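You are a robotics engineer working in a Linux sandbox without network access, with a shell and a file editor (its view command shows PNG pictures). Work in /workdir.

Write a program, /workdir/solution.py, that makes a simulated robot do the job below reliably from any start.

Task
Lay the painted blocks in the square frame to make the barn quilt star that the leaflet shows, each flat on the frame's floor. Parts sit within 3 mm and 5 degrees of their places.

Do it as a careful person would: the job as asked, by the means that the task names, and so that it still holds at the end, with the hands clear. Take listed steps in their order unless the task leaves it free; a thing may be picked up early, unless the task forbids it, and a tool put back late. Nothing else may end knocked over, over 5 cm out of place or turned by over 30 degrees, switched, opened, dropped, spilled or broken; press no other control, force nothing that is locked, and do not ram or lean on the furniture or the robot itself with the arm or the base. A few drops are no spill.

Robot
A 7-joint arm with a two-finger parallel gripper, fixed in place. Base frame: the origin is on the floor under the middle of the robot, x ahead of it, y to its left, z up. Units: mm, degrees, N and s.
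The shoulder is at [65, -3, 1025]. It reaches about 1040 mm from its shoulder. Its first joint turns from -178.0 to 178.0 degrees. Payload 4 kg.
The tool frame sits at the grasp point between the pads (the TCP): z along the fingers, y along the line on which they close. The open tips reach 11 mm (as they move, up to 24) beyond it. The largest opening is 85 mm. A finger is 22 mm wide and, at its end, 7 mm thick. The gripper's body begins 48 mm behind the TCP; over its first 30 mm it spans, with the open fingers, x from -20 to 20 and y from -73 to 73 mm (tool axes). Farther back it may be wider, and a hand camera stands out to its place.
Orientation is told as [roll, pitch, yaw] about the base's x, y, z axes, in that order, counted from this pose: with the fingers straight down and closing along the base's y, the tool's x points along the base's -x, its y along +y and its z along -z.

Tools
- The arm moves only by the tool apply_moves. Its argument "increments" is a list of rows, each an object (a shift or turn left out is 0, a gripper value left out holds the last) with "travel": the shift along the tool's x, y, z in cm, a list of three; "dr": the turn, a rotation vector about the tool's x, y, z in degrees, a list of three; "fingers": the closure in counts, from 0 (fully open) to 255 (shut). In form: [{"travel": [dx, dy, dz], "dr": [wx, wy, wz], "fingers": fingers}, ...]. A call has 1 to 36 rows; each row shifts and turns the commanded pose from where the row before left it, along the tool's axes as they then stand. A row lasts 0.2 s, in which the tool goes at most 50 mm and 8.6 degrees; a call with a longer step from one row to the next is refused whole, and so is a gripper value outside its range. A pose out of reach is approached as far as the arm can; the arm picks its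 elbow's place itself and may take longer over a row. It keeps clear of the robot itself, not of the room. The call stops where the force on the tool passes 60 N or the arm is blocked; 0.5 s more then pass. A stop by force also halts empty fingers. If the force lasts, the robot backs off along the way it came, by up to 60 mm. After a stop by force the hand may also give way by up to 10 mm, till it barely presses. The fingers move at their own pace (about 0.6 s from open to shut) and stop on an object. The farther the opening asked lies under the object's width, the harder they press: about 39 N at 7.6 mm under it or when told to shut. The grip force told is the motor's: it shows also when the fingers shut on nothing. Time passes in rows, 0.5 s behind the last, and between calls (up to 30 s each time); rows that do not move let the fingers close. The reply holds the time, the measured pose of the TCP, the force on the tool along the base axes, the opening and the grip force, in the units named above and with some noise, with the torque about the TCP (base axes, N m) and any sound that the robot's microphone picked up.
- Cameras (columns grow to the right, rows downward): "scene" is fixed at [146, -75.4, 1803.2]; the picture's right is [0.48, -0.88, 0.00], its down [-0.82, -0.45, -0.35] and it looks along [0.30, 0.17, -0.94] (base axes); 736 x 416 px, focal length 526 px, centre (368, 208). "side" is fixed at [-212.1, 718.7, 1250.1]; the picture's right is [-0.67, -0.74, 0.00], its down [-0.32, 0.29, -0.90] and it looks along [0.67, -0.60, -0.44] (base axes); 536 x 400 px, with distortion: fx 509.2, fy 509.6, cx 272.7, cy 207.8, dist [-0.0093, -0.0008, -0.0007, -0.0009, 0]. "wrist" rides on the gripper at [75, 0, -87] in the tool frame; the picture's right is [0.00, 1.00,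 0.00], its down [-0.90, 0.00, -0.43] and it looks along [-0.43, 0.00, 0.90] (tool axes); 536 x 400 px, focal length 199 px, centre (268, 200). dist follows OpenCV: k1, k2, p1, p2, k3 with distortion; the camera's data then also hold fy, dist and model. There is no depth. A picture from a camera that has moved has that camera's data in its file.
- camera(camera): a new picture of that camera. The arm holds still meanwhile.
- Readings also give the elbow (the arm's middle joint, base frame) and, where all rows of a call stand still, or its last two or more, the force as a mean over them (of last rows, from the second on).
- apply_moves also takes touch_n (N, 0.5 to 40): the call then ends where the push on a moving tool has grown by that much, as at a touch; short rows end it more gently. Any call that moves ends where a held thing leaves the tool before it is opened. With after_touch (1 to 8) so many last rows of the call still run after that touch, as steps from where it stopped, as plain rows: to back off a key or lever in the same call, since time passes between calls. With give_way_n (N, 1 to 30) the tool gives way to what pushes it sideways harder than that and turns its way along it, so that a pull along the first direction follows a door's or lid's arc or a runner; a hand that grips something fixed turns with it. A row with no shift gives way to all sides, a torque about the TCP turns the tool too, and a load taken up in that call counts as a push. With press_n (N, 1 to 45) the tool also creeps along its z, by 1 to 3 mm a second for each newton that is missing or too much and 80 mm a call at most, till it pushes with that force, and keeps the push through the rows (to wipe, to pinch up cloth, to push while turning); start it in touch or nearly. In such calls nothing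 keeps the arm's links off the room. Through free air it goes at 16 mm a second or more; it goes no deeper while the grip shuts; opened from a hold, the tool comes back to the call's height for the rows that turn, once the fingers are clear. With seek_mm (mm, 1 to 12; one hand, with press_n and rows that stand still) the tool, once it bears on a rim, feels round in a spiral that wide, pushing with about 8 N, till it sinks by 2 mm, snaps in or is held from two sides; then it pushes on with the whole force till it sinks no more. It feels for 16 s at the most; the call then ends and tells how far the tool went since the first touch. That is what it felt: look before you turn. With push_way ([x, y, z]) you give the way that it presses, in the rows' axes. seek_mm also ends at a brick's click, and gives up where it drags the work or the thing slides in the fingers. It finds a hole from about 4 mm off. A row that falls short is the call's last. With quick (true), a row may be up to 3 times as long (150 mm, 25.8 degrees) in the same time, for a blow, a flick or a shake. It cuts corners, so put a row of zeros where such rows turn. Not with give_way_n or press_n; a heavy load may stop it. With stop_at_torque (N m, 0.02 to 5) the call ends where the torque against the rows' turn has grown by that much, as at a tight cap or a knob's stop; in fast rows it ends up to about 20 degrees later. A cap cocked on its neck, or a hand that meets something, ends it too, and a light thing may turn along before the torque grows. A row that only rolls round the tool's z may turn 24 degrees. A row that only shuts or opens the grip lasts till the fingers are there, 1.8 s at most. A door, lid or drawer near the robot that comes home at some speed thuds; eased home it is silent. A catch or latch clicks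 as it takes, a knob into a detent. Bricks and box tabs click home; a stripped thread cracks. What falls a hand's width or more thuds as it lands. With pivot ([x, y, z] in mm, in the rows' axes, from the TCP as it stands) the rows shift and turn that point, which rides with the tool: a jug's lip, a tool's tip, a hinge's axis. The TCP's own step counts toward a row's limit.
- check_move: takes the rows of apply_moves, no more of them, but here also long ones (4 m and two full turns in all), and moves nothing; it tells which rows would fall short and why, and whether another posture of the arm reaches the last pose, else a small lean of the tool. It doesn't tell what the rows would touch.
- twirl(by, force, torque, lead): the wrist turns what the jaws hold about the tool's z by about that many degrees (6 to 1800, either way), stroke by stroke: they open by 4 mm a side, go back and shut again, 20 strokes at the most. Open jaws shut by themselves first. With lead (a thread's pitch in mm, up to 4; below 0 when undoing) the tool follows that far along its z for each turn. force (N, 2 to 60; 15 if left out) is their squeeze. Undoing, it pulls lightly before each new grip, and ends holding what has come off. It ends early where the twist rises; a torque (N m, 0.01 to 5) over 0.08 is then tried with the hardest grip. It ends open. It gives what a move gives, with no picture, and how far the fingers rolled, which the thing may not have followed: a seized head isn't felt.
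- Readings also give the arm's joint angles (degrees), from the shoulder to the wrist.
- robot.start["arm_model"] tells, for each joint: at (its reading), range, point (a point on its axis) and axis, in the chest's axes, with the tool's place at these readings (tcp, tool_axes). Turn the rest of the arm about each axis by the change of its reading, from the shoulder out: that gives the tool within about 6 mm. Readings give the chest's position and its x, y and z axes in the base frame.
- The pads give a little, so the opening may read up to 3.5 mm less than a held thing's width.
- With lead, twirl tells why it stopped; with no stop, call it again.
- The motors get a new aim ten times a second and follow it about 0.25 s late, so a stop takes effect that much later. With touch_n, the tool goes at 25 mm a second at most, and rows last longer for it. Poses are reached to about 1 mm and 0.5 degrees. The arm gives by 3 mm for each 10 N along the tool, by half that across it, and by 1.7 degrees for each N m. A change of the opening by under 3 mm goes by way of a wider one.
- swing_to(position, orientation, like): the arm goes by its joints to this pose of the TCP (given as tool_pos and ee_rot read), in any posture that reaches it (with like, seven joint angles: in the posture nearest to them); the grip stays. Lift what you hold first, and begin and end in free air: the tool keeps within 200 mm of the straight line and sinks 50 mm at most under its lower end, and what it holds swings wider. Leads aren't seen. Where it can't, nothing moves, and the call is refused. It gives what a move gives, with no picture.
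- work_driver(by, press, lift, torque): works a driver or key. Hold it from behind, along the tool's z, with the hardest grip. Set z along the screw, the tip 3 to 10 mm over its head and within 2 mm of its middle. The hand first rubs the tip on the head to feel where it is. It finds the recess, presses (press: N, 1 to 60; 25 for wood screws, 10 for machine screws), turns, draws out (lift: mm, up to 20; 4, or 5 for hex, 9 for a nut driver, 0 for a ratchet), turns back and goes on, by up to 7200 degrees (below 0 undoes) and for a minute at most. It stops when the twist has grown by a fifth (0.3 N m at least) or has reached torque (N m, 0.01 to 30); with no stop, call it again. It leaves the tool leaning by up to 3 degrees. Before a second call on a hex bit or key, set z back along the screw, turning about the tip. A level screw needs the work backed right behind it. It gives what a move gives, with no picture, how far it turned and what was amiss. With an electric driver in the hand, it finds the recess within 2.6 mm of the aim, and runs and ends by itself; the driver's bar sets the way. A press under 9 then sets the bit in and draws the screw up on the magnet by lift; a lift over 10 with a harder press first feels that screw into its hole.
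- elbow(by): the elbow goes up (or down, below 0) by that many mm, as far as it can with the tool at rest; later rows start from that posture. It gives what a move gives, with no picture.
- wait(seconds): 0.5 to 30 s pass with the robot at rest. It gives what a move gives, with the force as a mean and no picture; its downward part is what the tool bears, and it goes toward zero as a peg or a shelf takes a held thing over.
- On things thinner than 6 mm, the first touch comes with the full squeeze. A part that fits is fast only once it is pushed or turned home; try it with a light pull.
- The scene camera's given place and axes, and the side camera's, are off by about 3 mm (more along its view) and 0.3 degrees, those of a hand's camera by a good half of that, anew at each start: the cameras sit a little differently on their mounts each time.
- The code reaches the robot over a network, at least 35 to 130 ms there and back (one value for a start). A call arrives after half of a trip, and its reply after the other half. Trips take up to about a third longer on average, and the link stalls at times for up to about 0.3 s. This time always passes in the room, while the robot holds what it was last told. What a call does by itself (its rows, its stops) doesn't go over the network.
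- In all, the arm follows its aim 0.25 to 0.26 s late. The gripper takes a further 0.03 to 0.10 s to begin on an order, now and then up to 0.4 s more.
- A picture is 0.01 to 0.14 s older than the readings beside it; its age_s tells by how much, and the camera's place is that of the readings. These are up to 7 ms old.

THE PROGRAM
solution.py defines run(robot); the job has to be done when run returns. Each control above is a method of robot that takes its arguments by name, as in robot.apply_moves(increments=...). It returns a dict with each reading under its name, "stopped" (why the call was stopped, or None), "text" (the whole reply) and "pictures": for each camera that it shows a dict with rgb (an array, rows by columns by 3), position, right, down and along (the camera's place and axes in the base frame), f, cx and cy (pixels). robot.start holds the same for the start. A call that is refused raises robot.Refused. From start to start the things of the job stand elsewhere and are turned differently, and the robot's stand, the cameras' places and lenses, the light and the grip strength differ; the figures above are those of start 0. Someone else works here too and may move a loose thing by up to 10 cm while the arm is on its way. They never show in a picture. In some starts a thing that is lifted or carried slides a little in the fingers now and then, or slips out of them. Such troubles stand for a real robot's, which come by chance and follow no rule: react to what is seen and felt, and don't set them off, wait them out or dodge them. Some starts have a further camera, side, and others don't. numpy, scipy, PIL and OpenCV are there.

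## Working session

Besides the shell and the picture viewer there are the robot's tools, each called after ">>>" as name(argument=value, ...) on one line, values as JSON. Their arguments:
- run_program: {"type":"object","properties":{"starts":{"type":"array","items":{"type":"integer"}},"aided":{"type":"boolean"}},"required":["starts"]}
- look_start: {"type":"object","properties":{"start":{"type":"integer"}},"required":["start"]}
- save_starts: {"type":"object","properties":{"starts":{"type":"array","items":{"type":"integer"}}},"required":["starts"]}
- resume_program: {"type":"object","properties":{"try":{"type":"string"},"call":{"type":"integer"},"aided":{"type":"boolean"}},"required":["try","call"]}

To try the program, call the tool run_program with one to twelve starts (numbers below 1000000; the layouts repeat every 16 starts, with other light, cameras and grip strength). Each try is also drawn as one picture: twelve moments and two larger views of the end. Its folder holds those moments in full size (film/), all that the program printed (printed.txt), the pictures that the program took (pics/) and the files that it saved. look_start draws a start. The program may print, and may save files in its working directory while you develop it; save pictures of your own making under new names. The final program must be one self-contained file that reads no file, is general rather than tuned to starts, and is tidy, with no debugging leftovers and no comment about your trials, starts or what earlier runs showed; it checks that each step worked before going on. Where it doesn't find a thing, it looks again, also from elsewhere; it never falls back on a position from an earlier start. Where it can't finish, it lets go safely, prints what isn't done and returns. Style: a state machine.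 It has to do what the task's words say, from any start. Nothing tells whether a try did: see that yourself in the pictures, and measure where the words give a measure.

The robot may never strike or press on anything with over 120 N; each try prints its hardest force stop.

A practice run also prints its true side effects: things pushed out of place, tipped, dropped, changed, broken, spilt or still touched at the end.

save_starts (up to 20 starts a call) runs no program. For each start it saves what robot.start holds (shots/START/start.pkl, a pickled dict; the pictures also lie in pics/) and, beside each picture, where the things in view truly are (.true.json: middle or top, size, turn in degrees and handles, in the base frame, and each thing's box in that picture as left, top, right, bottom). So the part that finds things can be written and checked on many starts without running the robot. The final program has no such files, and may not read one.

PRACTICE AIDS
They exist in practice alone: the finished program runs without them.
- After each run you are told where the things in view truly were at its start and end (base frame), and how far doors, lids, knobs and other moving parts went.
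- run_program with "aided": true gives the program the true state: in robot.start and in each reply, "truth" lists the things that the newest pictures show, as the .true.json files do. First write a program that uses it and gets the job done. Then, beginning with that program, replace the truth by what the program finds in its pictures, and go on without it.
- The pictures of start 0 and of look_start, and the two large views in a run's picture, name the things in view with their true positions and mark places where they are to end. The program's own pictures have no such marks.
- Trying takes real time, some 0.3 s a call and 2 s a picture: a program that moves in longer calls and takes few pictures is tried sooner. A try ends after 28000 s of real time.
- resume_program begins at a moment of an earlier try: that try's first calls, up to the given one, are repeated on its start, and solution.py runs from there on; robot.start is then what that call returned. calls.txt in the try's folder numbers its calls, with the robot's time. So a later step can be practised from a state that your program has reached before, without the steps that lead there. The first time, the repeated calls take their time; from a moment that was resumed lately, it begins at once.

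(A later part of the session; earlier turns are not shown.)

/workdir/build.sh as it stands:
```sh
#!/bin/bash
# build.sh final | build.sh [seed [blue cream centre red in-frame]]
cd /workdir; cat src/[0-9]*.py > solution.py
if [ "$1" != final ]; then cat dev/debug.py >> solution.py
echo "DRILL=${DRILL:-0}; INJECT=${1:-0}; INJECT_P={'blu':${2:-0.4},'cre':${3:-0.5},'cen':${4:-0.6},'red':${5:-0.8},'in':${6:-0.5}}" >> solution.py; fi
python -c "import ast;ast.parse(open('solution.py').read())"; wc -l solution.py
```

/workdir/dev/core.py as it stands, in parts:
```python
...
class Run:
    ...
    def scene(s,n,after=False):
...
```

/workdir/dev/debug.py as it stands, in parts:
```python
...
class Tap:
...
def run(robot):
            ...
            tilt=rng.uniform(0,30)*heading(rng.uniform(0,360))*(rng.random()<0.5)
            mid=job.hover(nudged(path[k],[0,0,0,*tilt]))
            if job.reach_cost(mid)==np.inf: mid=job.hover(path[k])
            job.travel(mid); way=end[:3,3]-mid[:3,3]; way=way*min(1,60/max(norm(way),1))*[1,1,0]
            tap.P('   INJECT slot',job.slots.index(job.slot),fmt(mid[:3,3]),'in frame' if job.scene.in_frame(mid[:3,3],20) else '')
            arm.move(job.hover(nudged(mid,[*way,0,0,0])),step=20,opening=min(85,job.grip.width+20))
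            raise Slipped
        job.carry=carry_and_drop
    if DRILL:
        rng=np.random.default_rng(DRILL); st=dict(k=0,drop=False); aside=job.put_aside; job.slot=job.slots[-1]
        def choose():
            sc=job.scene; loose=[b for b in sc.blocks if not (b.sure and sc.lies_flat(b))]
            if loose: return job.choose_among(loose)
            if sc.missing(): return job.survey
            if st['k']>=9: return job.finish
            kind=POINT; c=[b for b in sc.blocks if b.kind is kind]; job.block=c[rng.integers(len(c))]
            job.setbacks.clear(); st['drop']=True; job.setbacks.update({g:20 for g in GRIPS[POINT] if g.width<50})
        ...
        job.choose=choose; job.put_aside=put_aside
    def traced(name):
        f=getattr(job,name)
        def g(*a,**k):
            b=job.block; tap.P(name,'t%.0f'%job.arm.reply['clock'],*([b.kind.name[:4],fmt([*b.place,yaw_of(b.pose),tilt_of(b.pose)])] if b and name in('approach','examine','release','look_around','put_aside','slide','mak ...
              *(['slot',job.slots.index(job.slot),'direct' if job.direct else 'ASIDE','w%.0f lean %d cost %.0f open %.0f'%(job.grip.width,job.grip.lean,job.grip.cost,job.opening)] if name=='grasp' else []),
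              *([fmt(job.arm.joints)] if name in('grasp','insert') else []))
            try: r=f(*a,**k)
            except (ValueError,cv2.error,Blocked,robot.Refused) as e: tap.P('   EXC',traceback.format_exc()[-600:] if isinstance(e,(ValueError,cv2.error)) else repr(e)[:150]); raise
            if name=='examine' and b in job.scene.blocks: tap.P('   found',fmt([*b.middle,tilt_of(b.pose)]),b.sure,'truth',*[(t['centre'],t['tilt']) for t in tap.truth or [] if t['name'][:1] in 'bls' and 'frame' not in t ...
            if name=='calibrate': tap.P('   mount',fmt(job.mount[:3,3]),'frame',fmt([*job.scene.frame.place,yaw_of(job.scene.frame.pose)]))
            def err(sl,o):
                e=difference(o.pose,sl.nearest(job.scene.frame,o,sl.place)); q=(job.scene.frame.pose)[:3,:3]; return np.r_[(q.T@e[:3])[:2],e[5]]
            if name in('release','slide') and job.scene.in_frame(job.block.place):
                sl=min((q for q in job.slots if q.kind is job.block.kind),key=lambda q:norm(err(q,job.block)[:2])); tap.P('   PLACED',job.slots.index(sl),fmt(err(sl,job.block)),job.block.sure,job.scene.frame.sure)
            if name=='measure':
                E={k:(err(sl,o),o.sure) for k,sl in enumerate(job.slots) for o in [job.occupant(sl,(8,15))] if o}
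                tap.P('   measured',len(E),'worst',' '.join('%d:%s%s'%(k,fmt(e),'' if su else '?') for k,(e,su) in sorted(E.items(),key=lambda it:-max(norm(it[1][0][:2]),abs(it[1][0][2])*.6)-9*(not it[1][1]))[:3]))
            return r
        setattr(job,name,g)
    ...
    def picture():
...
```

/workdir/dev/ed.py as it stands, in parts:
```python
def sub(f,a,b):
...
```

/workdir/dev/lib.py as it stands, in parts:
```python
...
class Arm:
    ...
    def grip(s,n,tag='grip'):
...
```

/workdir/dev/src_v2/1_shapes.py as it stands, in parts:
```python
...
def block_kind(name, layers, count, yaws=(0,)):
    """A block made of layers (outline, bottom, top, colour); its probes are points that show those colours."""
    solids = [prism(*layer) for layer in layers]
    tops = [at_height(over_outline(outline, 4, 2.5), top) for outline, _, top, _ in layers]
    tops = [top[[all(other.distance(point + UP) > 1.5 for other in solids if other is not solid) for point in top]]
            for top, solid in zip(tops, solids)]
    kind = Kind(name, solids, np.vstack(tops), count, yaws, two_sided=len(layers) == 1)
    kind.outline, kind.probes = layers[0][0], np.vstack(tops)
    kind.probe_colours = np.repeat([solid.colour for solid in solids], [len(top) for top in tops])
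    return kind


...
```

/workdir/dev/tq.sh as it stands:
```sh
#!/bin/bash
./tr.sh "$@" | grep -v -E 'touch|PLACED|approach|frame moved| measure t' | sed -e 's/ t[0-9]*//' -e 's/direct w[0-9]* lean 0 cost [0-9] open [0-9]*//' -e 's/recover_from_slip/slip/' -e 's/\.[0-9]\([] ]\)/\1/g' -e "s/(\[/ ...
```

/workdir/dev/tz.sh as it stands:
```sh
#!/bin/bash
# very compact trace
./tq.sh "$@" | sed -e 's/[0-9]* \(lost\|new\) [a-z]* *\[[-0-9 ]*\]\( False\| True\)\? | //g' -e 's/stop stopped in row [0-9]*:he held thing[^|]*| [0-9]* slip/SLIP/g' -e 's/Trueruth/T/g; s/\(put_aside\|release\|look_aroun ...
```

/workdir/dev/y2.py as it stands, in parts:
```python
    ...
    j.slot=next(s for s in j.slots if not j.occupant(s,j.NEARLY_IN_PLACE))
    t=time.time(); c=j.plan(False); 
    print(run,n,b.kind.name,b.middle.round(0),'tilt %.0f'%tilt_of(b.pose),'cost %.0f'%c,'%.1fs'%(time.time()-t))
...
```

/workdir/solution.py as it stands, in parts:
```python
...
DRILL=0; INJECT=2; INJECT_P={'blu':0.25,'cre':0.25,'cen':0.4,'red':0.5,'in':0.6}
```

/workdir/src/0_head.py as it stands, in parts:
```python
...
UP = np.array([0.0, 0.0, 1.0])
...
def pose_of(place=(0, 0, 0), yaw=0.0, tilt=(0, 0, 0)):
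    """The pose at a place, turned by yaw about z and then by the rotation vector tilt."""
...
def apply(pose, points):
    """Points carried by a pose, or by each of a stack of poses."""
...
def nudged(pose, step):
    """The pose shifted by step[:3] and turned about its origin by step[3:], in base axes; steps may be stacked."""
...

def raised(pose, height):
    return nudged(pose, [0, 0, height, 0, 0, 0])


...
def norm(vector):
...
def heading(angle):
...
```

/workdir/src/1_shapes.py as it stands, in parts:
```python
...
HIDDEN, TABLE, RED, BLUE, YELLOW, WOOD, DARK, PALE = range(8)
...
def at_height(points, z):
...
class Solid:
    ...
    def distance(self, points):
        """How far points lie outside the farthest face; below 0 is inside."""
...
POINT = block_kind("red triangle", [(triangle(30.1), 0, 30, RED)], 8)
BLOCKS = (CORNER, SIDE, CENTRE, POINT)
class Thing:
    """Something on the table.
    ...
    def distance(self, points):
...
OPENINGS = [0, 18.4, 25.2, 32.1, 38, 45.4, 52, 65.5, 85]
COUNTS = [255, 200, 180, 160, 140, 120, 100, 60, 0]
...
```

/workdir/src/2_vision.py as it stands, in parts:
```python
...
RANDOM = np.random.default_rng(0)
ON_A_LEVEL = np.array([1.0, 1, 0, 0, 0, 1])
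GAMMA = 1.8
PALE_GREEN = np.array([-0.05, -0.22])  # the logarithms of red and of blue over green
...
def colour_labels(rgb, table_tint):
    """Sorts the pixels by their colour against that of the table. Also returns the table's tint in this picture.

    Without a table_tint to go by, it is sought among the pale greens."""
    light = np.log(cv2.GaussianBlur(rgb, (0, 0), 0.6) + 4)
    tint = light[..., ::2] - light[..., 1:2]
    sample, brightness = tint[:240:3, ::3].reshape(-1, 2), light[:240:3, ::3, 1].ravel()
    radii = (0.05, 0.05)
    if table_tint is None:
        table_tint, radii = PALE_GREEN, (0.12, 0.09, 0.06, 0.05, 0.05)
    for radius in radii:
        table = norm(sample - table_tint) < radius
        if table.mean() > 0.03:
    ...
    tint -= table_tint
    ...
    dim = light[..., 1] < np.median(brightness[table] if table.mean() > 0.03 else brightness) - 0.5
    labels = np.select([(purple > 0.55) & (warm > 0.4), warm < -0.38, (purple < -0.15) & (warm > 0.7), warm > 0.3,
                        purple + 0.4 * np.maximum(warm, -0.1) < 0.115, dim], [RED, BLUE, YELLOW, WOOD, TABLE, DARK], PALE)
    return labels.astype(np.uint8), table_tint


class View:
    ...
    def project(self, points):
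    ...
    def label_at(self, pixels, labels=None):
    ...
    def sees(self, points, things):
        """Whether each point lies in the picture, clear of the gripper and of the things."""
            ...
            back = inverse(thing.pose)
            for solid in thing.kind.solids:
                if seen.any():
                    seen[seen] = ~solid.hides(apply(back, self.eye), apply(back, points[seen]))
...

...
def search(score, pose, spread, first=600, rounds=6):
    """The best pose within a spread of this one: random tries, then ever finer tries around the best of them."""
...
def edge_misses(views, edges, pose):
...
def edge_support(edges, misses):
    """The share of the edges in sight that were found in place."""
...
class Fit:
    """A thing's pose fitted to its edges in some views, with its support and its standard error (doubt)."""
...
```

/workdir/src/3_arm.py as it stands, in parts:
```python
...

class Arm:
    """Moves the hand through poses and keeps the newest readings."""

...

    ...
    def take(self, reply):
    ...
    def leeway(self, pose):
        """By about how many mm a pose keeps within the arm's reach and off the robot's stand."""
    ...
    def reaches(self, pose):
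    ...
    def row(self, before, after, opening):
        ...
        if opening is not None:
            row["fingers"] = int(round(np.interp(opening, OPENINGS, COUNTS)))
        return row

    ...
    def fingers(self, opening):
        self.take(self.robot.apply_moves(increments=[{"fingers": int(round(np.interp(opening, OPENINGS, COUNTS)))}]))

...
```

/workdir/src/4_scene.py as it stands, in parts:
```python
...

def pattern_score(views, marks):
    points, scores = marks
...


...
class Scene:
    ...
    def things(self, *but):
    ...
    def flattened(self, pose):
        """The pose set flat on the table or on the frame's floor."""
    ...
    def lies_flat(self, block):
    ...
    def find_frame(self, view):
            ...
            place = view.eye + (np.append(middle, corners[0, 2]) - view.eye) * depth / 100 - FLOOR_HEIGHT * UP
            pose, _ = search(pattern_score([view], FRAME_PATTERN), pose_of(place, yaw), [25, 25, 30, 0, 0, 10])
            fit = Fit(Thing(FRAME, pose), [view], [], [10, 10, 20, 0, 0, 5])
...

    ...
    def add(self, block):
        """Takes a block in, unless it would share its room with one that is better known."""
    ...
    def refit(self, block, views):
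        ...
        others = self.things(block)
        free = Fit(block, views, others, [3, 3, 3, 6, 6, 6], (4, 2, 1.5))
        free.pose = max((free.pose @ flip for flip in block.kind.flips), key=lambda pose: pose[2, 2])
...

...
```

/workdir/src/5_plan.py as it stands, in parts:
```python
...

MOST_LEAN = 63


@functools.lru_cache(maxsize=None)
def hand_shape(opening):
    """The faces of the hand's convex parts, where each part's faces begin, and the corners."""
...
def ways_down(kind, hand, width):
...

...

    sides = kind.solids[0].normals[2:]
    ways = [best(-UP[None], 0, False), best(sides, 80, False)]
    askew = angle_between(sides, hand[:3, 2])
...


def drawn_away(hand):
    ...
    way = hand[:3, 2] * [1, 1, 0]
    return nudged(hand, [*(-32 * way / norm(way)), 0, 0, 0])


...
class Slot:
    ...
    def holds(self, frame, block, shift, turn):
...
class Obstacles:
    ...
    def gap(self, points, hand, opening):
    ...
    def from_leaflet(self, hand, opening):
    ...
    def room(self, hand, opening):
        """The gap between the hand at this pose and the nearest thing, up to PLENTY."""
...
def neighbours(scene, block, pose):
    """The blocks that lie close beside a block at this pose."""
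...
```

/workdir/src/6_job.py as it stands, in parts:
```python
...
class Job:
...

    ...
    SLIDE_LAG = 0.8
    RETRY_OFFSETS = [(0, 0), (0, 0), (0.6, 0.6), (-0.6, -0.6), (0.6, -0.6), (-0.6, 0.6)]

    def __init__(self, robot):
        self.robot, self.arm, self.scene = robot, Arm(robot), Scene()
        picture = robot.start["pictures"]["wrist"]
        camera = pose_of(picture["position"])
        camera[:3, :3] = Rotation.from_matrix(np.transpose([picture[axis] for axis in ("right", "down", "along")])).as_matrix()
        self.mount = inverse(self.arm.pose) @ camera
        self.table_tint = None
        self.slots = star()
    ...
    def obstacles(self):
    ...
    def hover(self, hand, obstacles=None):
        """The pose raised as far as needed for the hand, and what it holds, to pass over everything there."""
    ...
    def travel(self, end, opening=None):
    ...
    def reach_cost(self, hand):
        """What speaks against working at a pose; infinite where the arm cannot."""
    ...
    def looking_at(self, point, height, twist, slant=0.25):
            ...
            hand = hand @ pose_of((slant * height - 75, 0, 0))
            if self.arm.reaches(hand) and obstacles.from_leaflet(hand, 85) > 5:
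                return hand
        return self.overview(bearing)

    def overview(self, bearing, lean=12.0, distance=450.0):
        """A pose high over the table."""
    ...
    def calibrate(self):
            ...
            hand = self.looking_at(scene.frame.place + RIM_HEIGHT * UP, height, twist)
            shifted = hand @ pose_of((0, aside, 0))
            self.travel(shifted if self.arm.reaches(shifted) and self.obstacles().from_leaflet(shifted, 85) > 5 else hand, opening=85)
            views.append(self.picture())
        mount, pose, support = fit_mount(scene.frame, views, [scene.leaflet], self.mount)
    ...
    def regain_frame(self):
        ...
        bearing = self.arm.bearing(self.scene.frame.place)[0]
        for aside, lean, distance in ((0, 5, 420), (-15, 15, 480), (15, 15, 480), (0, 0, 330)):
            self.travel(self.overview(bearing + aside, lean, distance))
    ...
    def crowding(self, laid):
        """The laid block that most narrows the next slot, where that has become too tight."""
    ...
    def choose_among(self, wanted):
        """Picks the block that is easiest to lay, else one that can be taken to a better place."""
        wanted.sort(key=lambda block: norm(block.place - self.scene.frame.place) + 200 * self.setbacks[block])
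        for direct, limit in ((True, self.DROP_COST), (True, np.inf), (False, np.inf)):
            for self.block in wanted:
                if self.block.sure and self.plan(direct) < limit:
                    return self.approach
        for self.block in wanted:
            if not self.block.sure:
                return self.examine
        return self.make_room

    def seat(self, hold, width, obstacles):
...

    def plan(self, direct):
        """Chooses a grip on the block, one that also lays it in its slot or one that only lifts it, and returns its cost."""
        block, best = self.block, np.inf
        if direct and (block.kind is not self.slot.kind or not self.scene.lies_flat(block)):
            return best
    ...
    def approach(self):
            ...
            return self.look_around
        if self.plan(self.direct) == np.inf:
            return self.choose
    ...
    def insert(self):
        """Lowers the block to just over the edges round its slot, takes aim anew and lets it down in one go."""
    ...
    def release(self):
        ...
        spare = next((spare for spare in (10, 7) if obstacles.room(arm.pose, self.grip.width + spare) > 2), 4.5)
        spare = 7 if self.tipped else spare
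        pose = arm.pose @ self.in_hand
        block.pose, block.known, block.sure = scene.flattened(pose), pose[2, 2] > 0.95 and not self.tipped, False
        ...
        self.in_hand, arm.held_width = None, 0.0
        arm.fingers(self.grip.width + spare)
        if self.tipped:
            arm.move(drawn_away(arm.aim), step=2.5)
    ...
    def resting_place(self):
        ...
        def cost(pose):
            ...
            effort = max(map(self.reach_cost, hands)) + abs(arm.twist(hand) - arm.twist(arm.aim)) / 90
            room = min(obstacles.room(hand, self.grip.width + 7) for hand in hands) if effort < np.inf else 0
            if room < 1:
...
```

```bash
cd /workdir/dev; python sm.py 021
```

```text
021_start102 15 13:2.2 7:2.1 15:1.8 179.9° | slide 2 SLID 1 aside 7 slip 8 ins 18 exam 14 meas 6 lost 18 new 28 | 1777
021_start107 15 10:1.3 4:1.2 14:1.1 179.8° | slide 5 SLID 2 aside 9 slip 11 ins 18 exam 20 meas 8 lost 11 new 23 | 2288
021_start113 15 7:2.2 15:2.1 13:1.3 179.2° | slide 1 aside 5 slip 6 ins 22 exam 8 meas 3 lost 14 new 22 | 1400
021_start120 15 14:1.6 11:1.4 13:1.3 179.9° | SLID 3 aside 7 slip 6 ins 18 exam 8 meas 1 lost 4 new 9 | 1843
```

```bash
cd /workdir/dev; ./tz.sh 021_start120 | grep -v "^[0-9]* release | [0-9]* grasp slot [0-9]*  | $" | cut -c1-520 | tail -22; grep -h "thud\|sound" ../runs/021_start120/trace.txt | head -20
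```

```text
0 begin | 2 find_frame | 4 find_leaflet | 6 feel_floor | 12 calibrate | 24 mount [76 0 -88] frame [479 391 740 46] | 24 survey | 32 grasp slot 0  | 
89 release | 95 grasp slot 3 direct w44 lean 7 cost 4 | 
125 SLIP | 128 look_around | 142 examine | 150 found [390 550 749 0] T [390, 551, 749], 0) | 153 grasp slot 4  | 
164 SLIP | 167 look_around | 181 examine | 189 found [548 443 785 13] T [549, 443, 786], 166) | 191 grasp slot 4 ASIDE w43 lean 7 cost 4 | 
200 put_aside | 204 release | 210 grasp slot 4  | 
264 release | 270 grasp slot 7 direct w61 lean 15 cost 20 | 
278 INJECT slot 7 [628 335 848]  | 279 slip | 282 look_around | 296 examine | 304 found [615 328 749 0] T [615, 329, 749], 0) | 306 grasp slot 7 direct w43 lean 7 cost 4 | 
348 SLID [0 0 8 -0 0 0] | 349 put_aside | 353 release | 359 grasp slot 8  | 
368 SLID [2 0 0 0 0 0] | 368 put_aside | 372 release | 378 grasp slot 8  | 
396 release | 402 grasp slot 9 direct w58 lean 15 cost 11 | 
412 INJECT slot 9 [526 452 852] in frame | 413 slip | 416 look_around | 430 examine | 438 found [526 465 800 89] T [527, 465, 800], 90) | 440 grasp slot 9 ASIDE w30 lean 90 cost 47 | 
448 put_aside | 452 release | 457 examine | 465 found [356 544 755 0] T [357, 545, 755], 0) | 465 straighten | 469 grasp slot 9  | 
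500 SLID [-0 1 0 -0 -0 5] | 500 put_aside | 504 release | 510 grasp slot 10  | 
544 release | 556 measured 12 worst 5:[0 0 0] 4:[0 -0 0] 1:[-0 0 -0] | 558 grasp slot 12  | 
609 INJECT slot 14 [400 339 853] in frame | 610 heard:hud, thud | 610 slip | 613 look_around | 629 grasp slot 14 direct w30 lean 7 cost 6 | 
645 release | 651 grasp slot 15 direct w30 lean 15 cost 10 | 
662 SLIP | 665 look_around | 671 examine | 679 found [289 745 751 89] T [290, 745, 751], 90) | 681 grasp slot 15 ASIDE w30 lean 90 cost 97 | 
691 put_aside | 695 release | 699 examine | 707 found [206 586 750 90] T [207, 586, 751], 90) | 709 grasp slot 15 ASIDE w30 lean 90 cost 47 | 
719 put_aside | 723 release | 728 examine | 736 found [197 603 755 0] T [197, 604, 755], 180) | 738 grasp slot 15  | 
752 release | 756 survey | 772 search_frame | 780 survey | 796 survey | 812 search_frame | 820 survey | 836 survey | 852 search_frame | 860 survey | 876 survey | 892 search_frame | 900 survey | 916 survey | 932 search_frame | 940 survey | 946 straighten | 958 survey | 974 search_frame | 982 survey | 982 give_up | 983 end real 1843 | 
610     heard: thud, thud
```

```bash
cd /workdir/dev; for r in 102 107; do ./tz.sh 021_start$r | grep -v "^[0-9]* release | [0-9]* grasp slot [0-9]* [^|]*| $" | sed -e 's/[0-9]* put_aside | [0-9]* release/aside/; s/[0-9]* look_around | [0-9]* examine | //; s/ | [0-9]* slip//; s/grasp slot/g/; s/lean /L/; s/cost /c/' | cut -c1-330 | tail -n +2; echo; done
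```

```text
168 INJECT slot 6 [352 166 845]  | 194 found [339 237 754 89] T [340, 237, 756], 90) | 196 g 6  | 
226 put_aside | 228 SLID [0 0 0 -0 0 -0] | 230 release | 235 examine | 243 found [420 283 749 0] T [420, 283, 749], 180) | 246 g 7  | 
254 INJECT slot 7 [411 115 845] in frame | 280 found [429 116 788 22] T [430, 116, 789], 158) | 282 g 7 ASIDE w43 L7 c4 | 
aside | 301 g 7  | 
329 INJECT slot 8 [385 11 867] in frame | 347 straighten | 357 found [388 7 801 0] T | 359 g 8 ASIDE w44 L0 c0 | 
aside | 384 measured 8 worst 5:[-1 0 0] 2:[-0 -0 0] 0:[0 0 0] | 386 g 8  | 
416 INJECT slot 9 [545 97 859]  | 442 found [557 93 755 0] T [557, 93, 755], 0) | 444 g 9  | 
470 INJECT slot 10 [506 94 853] in frame | 496 found [620 86 749 89] T [621, 87, 751], 90) | 498 g 10  | 
514 release | 526 measured 11 worst 9:[-1 0 1] 5:[-1 0 0] 8:[-1 -0 0] | 526 slide crea [398 124 767 -177 0] | 
536 g 11  | 
547 INJECT slot 11 [323 244 840]  | 573 found [376 234 750 89] T | 575 g 11  | 
645 INJECT slot 14 [393 53 861] in frame | 663 straighten | 673 found [422 -228 750 89] T [423, -228, 751], 90) | 675 g 14 ASIDE w30 L90 c47 | 
aside | 694 examine | 702 found [620 75 755 0] T [621, 75, 755], 0) | 704 g 14  | 
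727 release | 739 measured 15 worst 9:[-1 0 1] 13:[-1 -0 0] 6:[-1 0 0] | 741 look_around | 747 slide crea [405 -11 767 2 0] | 
763 measured 15 worst 9:[-1 0 1] 13:[-1 -0 0] 6:[-1 0 0] | 765 look_around | 773 g 15 ASIDE w30 L90 c47 | 
aside | 792 examine | 800 found [424 -217 755 0] T [425, -218, 755], 180) | 802 g 15  | 
811 INJECT slot 15 [434 -52 859]  | 837 found [440 -98 754 89] T [441, -99, 755], 90) | 845 measured 15 worst 13:[-2 -0 0] 9:[-1 0 1] 6:[-1 0 0] | 847 g 15 ASIDE w30 L90 c47 | 
aside | 866 examine | 874 found [441 -146 755 0] T [441, -146, 755], 0) | 876 g 15  | 
889 release | 893 examine | 901 found [376 234 750 89] T | 903 g 16 ASIDE w30 L90 c47 | 
aside | 920 examine | 928 found [383 279 755 0] T | 930 g 16  | 
943 release | 955 measured 17 worst 7:[-1 -1 0] 9:[-1 0 1] 13:[-1 -0 0] | 955 finish | 956 end steps=232 reach a block=34 lay a block=18 blockshat sl=8 examinations o=14 blocks set asi=7 checks of the =6 slide a block | 

63 INJECT slot 1 [397 13 846]  | 89 found [340 -14 749 0] T [340, -15, 749], 180) | 91 g 1  | 
120 INJECT slot 2 [423 127 844]  | 146 found [390 126 761 90] T [391, 126, 762], 90) | 148 g 2  | 
176 SLID [1 0 1 0 -0 -0] | aside | 185 examine | 193 found [360 240 749 0] T [361, 241, 749], 180) | 195 g 3  | 
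203 INJECT slot 3 [563 72 852] in frame | 229 found [646 129 749 0] T [646, 129, 749], 180) | 231 g 3  | 
284 INJECT slot 5 [446 30 845] in frame | 304 straighten | 312 found [468 22 788 19] T [469, 22, 790], 19) | 315 g 5 ASIDE w43 L0 c0 | 
aside | 334 g 5  | 
385 INJECT slot 7 [546 -127 845]  | 411 found [613 -214 749 0] T [613, -215, 749], 0) | 413 g 7  | 
463 INJECT slot 9 [492 59 859] in frame | 489 found [498 61 799 0] T [499, 62, 800], 0) | 491 g 9 ASIDE w30 L0 c0 | 
aside | 509 g 9  | 
519 SLIP | 544 found [402 127 750 89] T | 552 measured 9 worst 6:[1 -0 1] 2:[-0 -0 0] 8:[0 1 0] | 554 g 9  | 
583 INJECT slot 10 [451 121 863]  | 609 found [455 170 750 89] T [455, 170, 751], 90) | 617 measured 10 worst 6:[1 -0 1] 8:[0 1 0] 2:[-0 -0 0] | 619 g 10  | 
661 release | 673 measured 12 worst 6:[1 -0 1] 11:[-1 0 0] 10:[1 0 0] | 675 g 12  | 
688 release | 700 measured 13 worst 6:[1 -1 1] 10:[1 0 0] 1:[-1 0 0] | 700 slide crea [515 -80 767 0 0] | 
710 g 13 direct w30 L7 c4 | 
724 release | 728 examine | 736 found [455 170 749 90] T [455, 170, 751], 90) | 738 g 14 ASIDE w30 L90 c47 | 
aside | 755 examine | 763 found [499 224 755 0] T [499, 224, 755], 0) | 765 g 14  | 
774 INJECT slot 14 [570 17 844] in frame | 800 found [579 25 799 89] T [579, 26, 800], 90) | 802 g 14 ASIDE w30 L90 c47 | 
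aside | 819 examine | 827 found [580 185 755 0] T [580, 185, 755], 180) | 829 g 14  | 
843 release | 847 make_room red [390 137 749 179 90] | 847 slide red [390 137 749 179 90] | 
855 examine | 863 found [403 137 750 89] T | 863 straighten | 867 g 15 ASIDE w30 L90 c47 | 
aside | 884 examine | 892 found [400 184 755 0] T | 894 g 15  | 
903 INJECT slot 15 [477 110 858]  | 929 found [425 278 754 89] T | 931 g 15 ASIDE w30 L90 c47 | 
aside | 950 examine | 958 found [417 305 755 0] T | 960 g 15  | 
973 release | 977 survey | 993 examine | 1001 found [337 -345 755 0] T [337, -345, 755], 0) | 1003 g 16  | 
1012 INJECT slot 16 [485 -75 870] in frame | 1038 found [414 -224 750 89] T [414, -225, 751], 90) | 1046 measured 16 worst 15:[-0 1 0] 13:[0 -0 -2] 12:[-0 1 1] | 1046 slide crea [517 54 767 178 0] | 
1062 measured 16 worst 15:[-0 1 0] 13:[0 -0 -2] 4:[0 -1 -0] | 1062 slide crea [517 54 767 178 0] | 
1072 g 16 ASIDE w30 L90 c47 | 
aside | 1091 examine | 1099 found [384 -217 755 0] T [384, -217, 755], 180) | 1107 measured 16 worst 13:[0 -0 -2] 15:[-0 1 0] 2:[-1 -0 0] | 1107 slide blue [584 53 767 -90 0] | 
1117 g 16  | 
1127 SLID [1 -0 0 -0 0 1] | aside | 1137 g 16  | 
1149 release | 1161 measured 17 worst 13:[0 -0 -2] 15:[0 1 0] 10:[1 0 0] | 1161 finish | 1162 end steps=277 searches ofh=2 reach a block=37 lay a block=21 blocks that sl=11 examinations o=20 blocks set asi=9 checks of t | 
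```

```bash
cd /workdir; cp -r src dev/src_v3; awk 'length>124{print FILENAME":"FNR": "length}' src/*.py | tr '\n' ' '; python - <<'E'
import ast,re,glob
src=''.join(open(f).read() for f in sorted(glob.glob('/workdir/src/[0-9]*.py')))
t=ast.parse(src)
names=set()
for n in ast.walk(t):
    if isinstance(n,(ast.FunctionDef,ast.ClassDef)): names.add(n.name)
    if isinstance(n,ast.Assign):
        for x in ast.walk(n):
            if isinstance(x,ast.Name) and isinstance(x.ctx,ast.Store): names.add(x.id)
            if isinstance(x,ast.Attribute) and isinstance(x.ctx,ast.Store): names.add(x.attr)
print([n for n in names if len(re.findall(r'\b%s\b'%n,src))<2])
for f in ast.walk(t):
    if isinstance(f,ast.FunctionDef):
        st={x.id for x in ast.walk(f) if isinstance(x,ast.Name) and isinstance(x.ctx,ast.Store)}|{a.arg for a in f.args.args}
        ld={x.id for x in ast.walk(f) if isinstance(x,ast.Name) and isinstance(x.ctx,ast.Load)}
        u=st-ld-{'_','self'}
        if u: print(f.name,u)
E
awk 'length>120{print FILENAME":"FNR": "$0}' src/*.py | cut -c5-200
```

```text
src/1_shapes.py:185: 125 src/2_vision.py:103: 136 src/2_vision.py:133: 127 src/2_vision.py:146: 129 src/3_arm.py:139: 126 src/4_scene.py:287: 125 src/5_plan.py:59: 131 src/5_plan.py:145: 125 src/6_job.py:22: 127 src/6_job.py:176: 128 src/6_job.py:208: 134 src/6_job.py:211: 134 src/6_job.py:228: 130 src/6_job.py:252: 130 src/6_job.py:267: 132 src/6_job.py:289: 130 src/6_job.py:324: 125 src/6_job.py:525: 127 []
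1_shapes.py:98:     """A block made of layers (outline, bottom, top, colour); its probes are points on its faces that show those colours."""
1_shapes.py:185:     return np.array([[x, y, z] for x, y in ((-half_width, near), (half_width, near), (half_width, far), (-half_width, far))])
2_vision.py:33:                         purple + 0.4 * np.maximum(warm, -0.1) < 0.115, dim], [RED, BLUE, YELLOW, WOOD, TABLE, DARK], PALE)
2_vision.py:103:         return np.min([np.full(len(points), np.inf)] + [thing.distance(ahead) for thing in things if thing.kind is POINT], axis=0) > 3.2
2_vision.py:133:             chosen[chosen] = self.sees(apply(thing.pose, solid.marks[chosen]), others + [thing] * (len(thing.kind.solids) > 1))
2_vision.py:146:             found.append([part[clear] for part in (solid.marks[chosen], normal, pixels + offset[:, None] * normal, weight, due)])
2_vision.py:185:         poses = np.concatenate([best, nudged(np.repeat(best, 15, axis=0), RANDOM.normal(size=(180, 6)) * spread * size)])
2_vision.py:252:     support = min(edge_support([part], edge_misses([view], [part], pose) + step[12]) for view, part in zip(views, edges))
3_arm.py:139:                 self.take(self.robot.swing_to(position=pose[:3, 3].tolist(), orientation=angles.tolist(), like=like.tolist()))
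4_scene.py:26:     return lambda poses: sum(scores[np.arange(len(points)), view.label_at(view.project(apply(poses, points)))].sum(axis=1)
4_scene.py:66:         return [kind for kind in BLOCKS if sum(block.kind is kind and block.known for block in self.blocks) < kind.count]
4_scene.py:102:         pose, _ = search(score, pose_of(self.frame.place + 230 * heading(bearing), bearing), [280, 280, 0, 0, 0, 60], 6000)
4_scene.py:161:         """The share of a block's upper faces that is in sight, and the shares of that in its colour and in the ground's."""
4_scene.py:287:         """Guesses at a block that may lie anyhow: where the views agree on more of its colour than the known blocks have."""
4_scene.py:360:         fits = [Fit(Thing(block.kind, pose), views, self.things(), [3, 3, 3, 6, 6, 6], (4, 3, 2, 1.5)) for pose in poses]
5_plan.py:27:         spare = (kind.corners @ downs.T).max(axis=0) - (apply(hand, hand_shape(round(width + 7))[2]) @ downs.T).max(axis=0)
5_plan.py:59:     for (spot, yaw, width, depth, cost), turn, side, lean in itertools.product(holds, kind.turns[:2], (0, 180), range(-72, 73, 8)):
5_plan.py:145:         return min(self.PLENTY, 1.5 * (lowest - self.table), self.gap(high, hand, opening), self.from_leaflet(hand, opening))
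6_job.py:22:         camera[:3, :3] = Rotation.from_matrix(np.transpose([picture[axis] for axis in ("right", "down", "along")])).as_matrix()
6_job.py:119:             route = [self.hover(nudged(pose, [*(aside * size), 0, 0, 0]), obstacles) for pose, size in zip(straight, bends)]
6_job.py:120:             margin = min(min(obstacles.from_leaflet(pose, 85) - 10, arm.leeway(pose) / 2) for pose in route[1:-1] or route)
6_job.py:176:         for aside, lean, distance in ((0, 20, 470), (-15, 25, 500), (15, 25, 500), (0, 10, 400), (-35, 25, 450), (35, 25, 450)):
6_job.py:208:         for twist, height, aside in ((130, 215, 0), (75, 175, 90), (20, 150, -90), (-20, 250, 120), (-75, 215, -100), (-130, 175, 0)):
6_job.py:211:             self.travel(shifted if self.arm.reaches(shifted) and self.obstacles().from_leaflet(shifted, 85) > 5 else hand, opening=85)
6_job.py:228:         for number, (aside, lean, distance) in enumerate(((-28, 18, 470), (0, 5, 420), (28, 18, 470), (24, 30, 600), (50, 0, 430),
6_job.py:252:         return next((block for block in scene.blocks if scene.lies_flat(block) and slot.holds(scene.frame, block, *limits)), None)
6_job.py:267:         askew = [block for block, slot in laid.items() if not slot.holds(scene.frame, block, *self.IN_PLACE)] or self.crowding(laid)
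6_job.py:289:         beside = [block for block in neighbours(scene, next_block, next_block.pose) if block in laid and self.setbacks[block] < 2]
6_job.py:324:         """Chooses a grip on the block, one that also lays it in its slot or one that only lifts it, and returns its cost."""
6_job.py:407:         """Takes the block. The fingers first close only to a little under its width, so that they cannot shoot it away."""
6_job.py:525:             afterwards = min([60] + [price + self.reach_cost(scene.flattened(pose) @ grip.hand) for price, grip in next_grips])
6_job.py:581:             for self.block in sorted(neighbours(scene, block, block.pose), key=lambda other: other.distance(block.middle)):
6_job.py:587:         way = max((20 * heading(angle) for angle in range(0, 360, 30)), key=lambda way: norm((points - way)[:, :2]).min())
6_job.py:635:         print(f"Not finished ({reason}). Not in place: {', '.join(f'{count} x {name}' for name, count in left.items())}.")
```

```bash
cd /workdir; python - <<'E'
import sys; sys.path.insert(0,'dev')
from ed import sub
f='src/1_shapes.py'
sub(f,'"""A block made of layers (outline, bottom, top, colour); its probes are points on its faces that show those colours."""','"""A block made of layers (outline, bottom, top, colour); its probes are points that show those colours."""')
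sub(f,'    return np.array([[x, y, z] for x, y in ((-half_width, near), (half_width, near), (half_width, far), (-half_width, far))])','    return at_height([(-half_width, near), (half_width, near), (half_width, far), (-half_width, far)], z)')
f='src/2_vision.py'
sub(f,'''    labels = np.select([(purple > 0.55) & (warm > 0.4), warm < -0.38, (purple < -0.15) & (warm > 0.7), warm > 0.3,
                        purple + 0.4 * np.maximum(warm, -0.1) < 0.115, dim], [RED, BLUE, YELLOW, WOOD, TABLE, DARK], PALE)
    return labels.astype(np.uint8), table_tint''','''    rules = {RED: (purple > 0.55) & (warm > 0.4), BLUE: warm < -0.38, YELLOW: (purple < -0.15) & (warm > 0.7),
             WOOD: warm > 0.3, TABLE: purple + 0.4 * np.maximum(warm, -0.1) < 0.115, DARK: dim}
    return np.select(list(rules.values()), list(rules), PALE).astype(np.uint8), table_tint''')
sub(f,'''        return np.min([np.full(len(points), np.inf)] + [thing.distance(ahead) for thing in things if thing.kind is POINT], axis=0) > 3.2''','''        clear = [thing.distance(ahead) > 3.2 for thing in things if thing.kind is POINT]
        return np.all([np.ones(len(points), bool), *clear], axis=0)''')
sub(f,'''            chosen[chosen] = self.sees(apply(thing.pose, solid.marks[chosen]), others + [thing] * (len(thing.kind.solids) > 1))
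''','''            chosen[chosen] = self.sees(apply(thing.pose, solid.marks[chosen]), in_the_way)
''')
sub(f,'''        for solid in thing.kind.solids:
            facing =''','''        in_the_way = others + [thing] if len(thing.kind.solids) > 1 else others
        for solid in thing.kind.solids:
            facing =''')
sub(f,'''            found.append([part[clear] for part in (solid.marks[chosen], normal, pixels + offset[:, None] * normal, weight, due)])''','''            pixels = pixels + offset[:, None] * normal
            found.append([part[clear] for part in (solid.marks[chosen], normal, pixels, weight, due)])''')
sub(f,'''        poses = np.concatenate([best, nudged(np.repeat(best, 15, axis=0), RANDOM.normal(size=(180, 6)) * spread * size)])''','''        steps = RANDOM.normal(size=(180, 6)) * spread * size
        poses = np.concatenate([best, nudged(np.repeat(best, 15, axis=0), steps)])''')
sub(f,'''    support = min(edge_support([part], edge_misses([view], [part], pose) + step[12]) for view, part in zip(views, edges))''','''    support = min(edge_support([part], edge_misses([view], [part], pose) + step[12])
                  for view, part in zip(views, edges))''')
f='src/3_arm.py'
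sub(f,'''                self.take(self.robot.swing_to(position=pose[:3, 3].tolist(), orientation=angles.tolist(), like=like.tolist()))''','''                self.take(self.robot.swing_to(position=pose[:3, 3].tolist(), orientation=angles.tolist(),
                                              like=like.tolist()))''')
sub(f,'''            row["fingers"] = int(round(np.interp(opening, OPENINGS, COUNTS)))''','''            row["fingers"] = counts_for(opening)''')
sub(f,'''[{"fingers": int(round(np.interp(opening, OPENINGS, COUNTS)))}]''','''[{"fingers": counts_for(opening)}]''')
sub(f,'''class Arm:''','''def counts_for(opening):
    return int(round(np.interp(opening, OPENINGS, COUNTS)))


class Arm:''')
f='src/4_scene.py'
sub(f,'''    return lambda poses: sum(scores[np.arange(len(points)), view.label_at(view.project(apply(poses, points)))].sum(axis=1)
                             for view in views)''','''    return lambda poses: scores[np.arange(len(points)), view.label_at(view.project(apply(poses, points)))].sum(axis=1)''')
s=open(f).read().replace('def pattern_score(views, marks):','def pattern_score(view, marks):').replace('pattern_score([view],','pattern_score(view,'); open(f,'w').write(s)
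sub(f,'''        return [kind for kind in BLOCKS if sum(block.kind is kind and block.known for block in self.blocks) < kind.count]''','''        known = collections.Counter(block.kind for block in self.blocks if block.known)
        return [kind for kind in BLOCKS if known[kind] < kind.count]''')
sub(f,'''        pose, _ = search(score, pose_of(self.frame.place + 230 * heading(bearing), bearing), [280, 280, 0, 0, 0, 60], 6000)''','''        behind = pose_of(self.frame.place + 230 * heading(bearing), bearing)
        pose, _ = search(score, behind, [280, 280, 0, 0, 0, 60], 6000)''')
sub(f,'''"""The share of a block's upper faces that is in sight, and the shares of that in its colour and in the ground's."""''','''"""The share of a block's upper faces in sight, and the shares of that in its colour and in the ground's."""''')
sub(f,'''"""Guesses at a block that may lie anyhow: where the views agree on more of its colour than the known blocks have."""''','''"""Guesses at a block that may lie anyhow: where the views agree on its colour outside the known blocks."""''')
sub(f,'''        fits = [Fit(Thing(block.kind, pose), views, self.things(), [3, 3, 3, 6, 6, 6], (4, 3, 2, 1.5)) for pose in poses]''','''        fits = [Fit(Thing(block.kind, pose), views, self.things(), ANYHOW, (4, 3, 2, 1.5)) for pose in poses]''')
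sub(f,'Fit(block, views, others, [3, 3, 3, 6, 6, 6], (4, 2, 1.5))','Fit(block, views, others, ANYHOW, (4, 2, 1.5))')
sub('src/2_vision.py','ON_A_LEVEL = np.array([1.0, 1, 0, 0, 0, 1])\n','ON_A_LEVEL, ANYHOW = np.array([1.0, 1, 0, 0, 0, 1]), np.array([3.0, 3, 3, 6, 6, 6])  # how a fit may move a thing\n')
f='src/5_plan.py'
sub(f,'''        spare = (kind.corners @ downs.T).max(axis=0) - (apply(hand, hand_shape(round(width + 7))[2]) @ downs.T).max(axis=0)
''','''        spare = (kind.corners @ downs.T).max(axis=0) - (hand_corners @ downs.T).max(axis=0)
''')
sub(f,'''    sides = kind.solids[0].normals[2:]
''','''    sides, hand_corners = kind.solids[0].normals[2:], apply(hand, hand_shape(round(width + LET_GO))[2])
''')
sub(f,'MOST_LEAN = 63\n','MOST_LEAN = 63\nLET_GO = 7  # by how much the fingers open to let go of a tipped block\n')
sub(f,'''    for (spot, yaw, width, depth, cost), turn, side, lean in itertools.product(holds, kind.turns[:2], (0, 180), range(-72, 73, 8)):
''','''    for hold, turn, side, lean in itertools.product(holds, kind.turns[:2], (0, 180), range(-72, 73, 8)):
        spot, yaw, width, depth, cost = hold
''')
sub(f,'''        return min(self.PLENTY, 1.5 * (lowest - self.table), self.gap(high, hand, opening), self.from_leaflet(hand, opening))''','''        gaps = 1.5 * (lowest - self.table), self.gap(high, hand, opening), self.from_leaflet(hand, opening)
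        return min(self.PLENTY, *gaps)''')
f='src/6_job.py'
sub(f,'''        camera = pose_of(picture["position"])
        camera[:3, :3] = Rotation.from_matrix(np.transpose([picture[axis] for axis in ("right", "down", "along")])).as_matrix()
''','''        camera, axes = pose_of(picture["position"]), [picture[axis] for axis in ("right", "down", "along")]
        camera[:3, :3] = Rotation.from_matrix(np.transpose(axes)).as_matrix()
''')
sub(f,'''            route = [self.hover(nudged(pose, [*(aside * size), 0, 0, 0]), obstacles) for pose, size in zip(straight, bends)]
            margin = min(min(obstacles.from_leaflet(pose, 85) - 10, arm.leeway(pose) / 2) for pose in route[1:-1] or route)
''','''            route = [self.hover(shifted(pose, aside * size), obstacles) for pose, size in zip(straight, bends)]
            margin = min(min(obstacles.from_leaflet(pose, 85) - 10, arm.leeway(pose) / 2)
                         for pose in route[1:-1] or route)
''')
sub('src/0_head.py','''def raised(pose, height):
    return nudged(pose, [0, 0, height, 0, 0, 0])''','''def shifted(pose, way):
    return nudged(pose, [*way, 0, 0, 0])


def raised(pose, height):
    return shifted(pose, height * UP)''')
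sub('src/5_plan.py','nudged(hand, [*(-32 * way / norm(way)), 0, 0, 0])','shifted(hand, -32 * way / norm(way))')
sub(f,'''        for aside, lean, distance in ((0, 20, 470), (-15, 25, 500), (15, 25, 500), (0, 10, 400), (-35, 25, 450), (35, 25, 450)):''','''        for aside, lean, distance in self.LEAFLET_VIEWS:''')
sub(f,'''        for twist, height, aside in ((130, 215, 0), (75, 175, 90), (20, 150, -90), (-20, 250, 120), (-75, 215, -100), (-130, 175, 0)):''','''        for twist, height, aside in self.MOUNT_VIEWS:''')
sub(f,'''            shifted = hand @ pose_of((0, aside, 0))
            self.travel(shifted if self.arm.reaches(shifted) and self.obstacles().from_leaflet(shifted, 85) > 5 else hand, opening=85)
''','''            beside = hand @ pose_of((0, aside, 0))
            self.travel(beside if self.free_to_look(beside, self.obstacles()) else hand, opening=85)
''')
sub(f,'''            if self.arm.reaches(hand) and obstacles.from_leaflet(hand, 85) > 5:
                return hand
        return self.overview(bearing)
''','''            if self.free_to_look(hand, obstacles):
                return hand
        return self.overview(bearing)

    def free_to_look(self, hand, obstacles):
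        return self.arm.reaches(hand) and obstacles.from_leaflet(hand, 85) > 5
''')
sub(f,'''        for number, (aside, lean, distance) in enumerate(((-28, 18, 470), (0, 5, 420), (28, 18, 470), (24, 30, 600), (50, 0, 430),
                                                          (-24, 30, 600), (-50, 0, 430), (0, 0, 310))):''','''        for number, (aside, lean, distance) in enumerate(self.TABLE_VIEWS):''')
sub(f,'''        for aside, lean, distance in ((0, 5, 420), (-15, 15, 480), (15, 15, 480), (0, 0, 330)):''','''        for aside, lean, distance in self.FRAME_VIEWS:''')
sub(f,'''(0.6, -0.6), (-0.6, 0.6)]
''','''(0.6, -0.6), (-0.6, 0.6)]
    # Views from high up: degrees to the left of the frame, the hand's lean and its distance from the robot.
    LEAFLET_VIEWS = [(0, 20, 470), (-15, 25, 500), (15, 25, 500), (0, 10, 400), (-35, 25, 450), (35, 25, 450)]
    TABLE_VIEWS = [(-28, 18, 470), (0, 5, 420), (28, 18, 470), (24, 30, 600), (50, 0, 430), (-24, 30, 600),
                   (-50, 0, 430), (0, 0, 310)]
    FRAME_VIEWS = [(0, 5, 420), (-15, 15, 480), (15, 15, 480), (0, 0, 330)]
    # Views of the frame from close by: the hand's twist, the camera's height and its shift to the side.
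    MOUNT_VIEWS = [(130, 215, 0), (75, 175, 90), (20, 150, -90), (-20, 250, 120), (-75, 215, -100), (-130, 175, 0)]
''')
sub(f,'''        return next((block for block in scene.blocks if scene.lies_flat(block) and slot.holds(scene.frame, block, *limits)), None)''','''        return next((block for block in filter(scene.lies_flat, scene.blocks)
                     if slot.holds(scene.frame, block, *limits)), None)''')
sub(f,'''        askew = [block for block, slot in laid.items() if not slot.holds(scene.frame, block, *self.IN_PLACE)] or self.crowding(laid)
''','''        askew = [block for block, slot in laid.items() if not slot.holds(scene.frame, block, *self.IN_PLACE)]
        askew = askew or self.crowding(laid)
''')
sub(f,'''        beside = [block for block in neighbours(scene, next_block, next_block.pose) if block in laid and self.setbacks[block] < 2]
''','''        beside = [block for block in neighbours(scene, next_block, next_block.pose)
                  if block in laid and self.setbacks[block] < 2]
''')
sub(f,'''        wanted.sort(key=lambda block: norm(block.place - self.scene.frame.place) + 200 * self.setbacks[block])
        for direct, limit in ((True, self.DROP_COST), (True, np.inf), (False, np.inf)):
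            for self.block in wanted:
                if self.block.sure and self.plan(direct) < limit:
                    return self.approach
        for self.block in wanted:
            if not self.block.sure:
                return self.examine
        return self.make_room
''','''        wanted.sort(key=lambda block: norm(block.place - self.scene.frame.place) + 200 * self.setbacks[block])
        for direct, limit in ((True, self.DROP_COST), (True, np.inf), (False, np.inf)):
            if any(block.sure and self.plan(block, direct) < limit for block in wanted):
                return self.approach
        self.block = next((block for block in wanted if not block.sure), wanted[0])
        return self.make_room if self.block.sure else self.examine
''')
sub(f,'''    def plan(self, direct):
        """Chooses a grip on the block, one that also lays it in its slot or one that only lifts it, and returns its cost."""
        block, best = self.block, np.inf
''','''    def plan(self, block, direct):
        """Chooses a block and a grip on it, and returns the cost. A direct grip also lays it in its slot."""
        self.block, best = block, np.inf
''')
sub(f,'if self.plan(self.direct) == np.inf:','if self.plan(self.block, self.direct) == np.inf:')
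sub(f,'''"""Takes the block. The fingers first close only to a little under its width, so that they cannot shoot it away."""''','''"""Takes the block. The fingers first close only to a little under its width, so as not to shoot it away."""''')
sub(f,'''            afterwards = min([60] + [price + self.reach_cost(scene.flattened(pose) @ grip.hand) for price, grip in next_grips])
''','''            flat = scene.flattened(pose)
            afterwards = min([60] + [price + self.reach_cost(flat @ grip.hand) for price, grip in next_grips])
''')
sub(f,'obstacles.room(hand, self.grip.width + 7) for','obstacles.room(hand, self.grip.width + LET_GO) for')
sub(f,'''        spare = 7 if self.tipped else spare
''','')
sub(f,'''        arm.fingers(self.grip.width + spare)
''','''        arm.fingers(self.grip.width + (LET_GO if self.tipped else spare))
''')
sub(f,'''            for self.block in sorted(neighbours(scene, block, block.pose), key=lambda other: other.distance(block.middle)):
                if self.block.sure and self.plan(False) < np.inf:
                    return self.approach
''','''            beside = sorted(neighbours(scene, block, block.pose), key=lambda other: other.distance(block.middle))
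            if any(other.sure and self.plan(other, False) < np.inf for other in beside):
                return self.approach
''')
sub(f,'''        way = max((20 * heading(angle) for angle in range(0, 360, 30)), key=lambda way: norm((points - way)[:, :2]).min())
        self.block, self.goal = block, nudged(block.pose, [*way, 0, 0, 0])
''','''        ways = [20 * heading(angle) for angle in range(0, 360, 30)]
        self.block = block
        self.goal = shifted(block.pose, max(ways, key=lambda way: norm((points - way)[:, :2]).min()))
''')
sub(f,'''        print(f"Not finished ({reason}). Not in place: {', '.join(f'{count} x {name}' for name, count in left.items())}.")''','''        listed = ", ".join(f"{count} x {name}" for name, count in left.items())
        print(f"Not finished ({reason}). Not in place: {listed or 'unconfirmed'}.")''')
d='dev/debug.py'; s=open(d).read(); a=s.index('    if DRILL:'); b=s.index('    def traced(name):'); open(d,'w').write(s[:a]+s[b:])
E
awk 'length>120{print FILENAME":"FNR": "length}' src/*.py; grep -n "pattern_score\|shifted" src/*.py | cut -c1-110; ./build.sh 3 0.2 0.2 0.35 0.3 0.65; sed -i 's/j.plan(False)/j.plan(b,False)/; s/,.lift to open %.1f.%(j.clear_to_open(H)-H)\[2,3\]//' dev/y2.py; cd dev; python y2.py | head -6; python y1.py 016_start102 | cut -c1-150
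```

```text
src/0_head.py:46:    """The pose shifted by step[:3] and turned about its origin by step[3:], in base axes; st
src/0_head.py:60:def shifted(pose, way):
src/0_head.py:65:    return shifted(pose, height * UP)
src/4_scene.py:24:def pattern_score(view, marks):
src/4_scene.py:91:            pose, _ = search(pattern_score(view, FRAME_PATTERN), pose_of(place, yaw), [25, 2
src/4_scene.py:100:        score = pattern_score(view, LEAFLET_PATTERN)
src/4_scene.py:126:            pose, _ = search(pattern_score(view, LEAFLET_PATTERN), self.leaflet.pose, [110,
src/4_scene.py:143:                pose, _ = search(pattern_score(view, FRAME_PATTERN), pose, [120, 120, 0, 0,
src/5_plan.py:45:    return shifted(hand, -32 * way / norm(way))
src/6_job.py:126:            route = [self.hover(shifted(pose, aside * size), obstacles) for pose, size in zip
src/6_job.py:599:        self.goal = shifted(block.pose, max(ways, key=lambda way: norm((points - way)[:, :2])
1993 solution.py
016_start107 1072 red triangle [569. 166. 750.] tilt 90 cost 48 0.2s
   w 30.0 lean in block 90 hand lean 1 gcost 47 open 42.0 [(42, True), (80, False)]
   rest [580. 240. 746.] tilt 34 True hand lean 56 2.5s
016_start107 493 red triangle [437. -74. 800.] tilt 90 cost 27 0.1s
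   w 58.5 lean in block 24 hand lean 66 gcost 18 open 70.5 [(12, False)]
   rest [ 440. -200.  740.] tilt 0 False hand lean 24 0.6s
016_start102 398 3 [369. 112. 788.] tilt 50 True True [('small red', [369.0, 112.0, 790.0], 50)] 6.6s
016_start102 519 3 [337.  61. 799.] tilt 90 True True [('large cre', [335.0, 53.0, 776.0], 0), ('small red', [337.0, 61.0, 800.0], 90)] 5.6s
```

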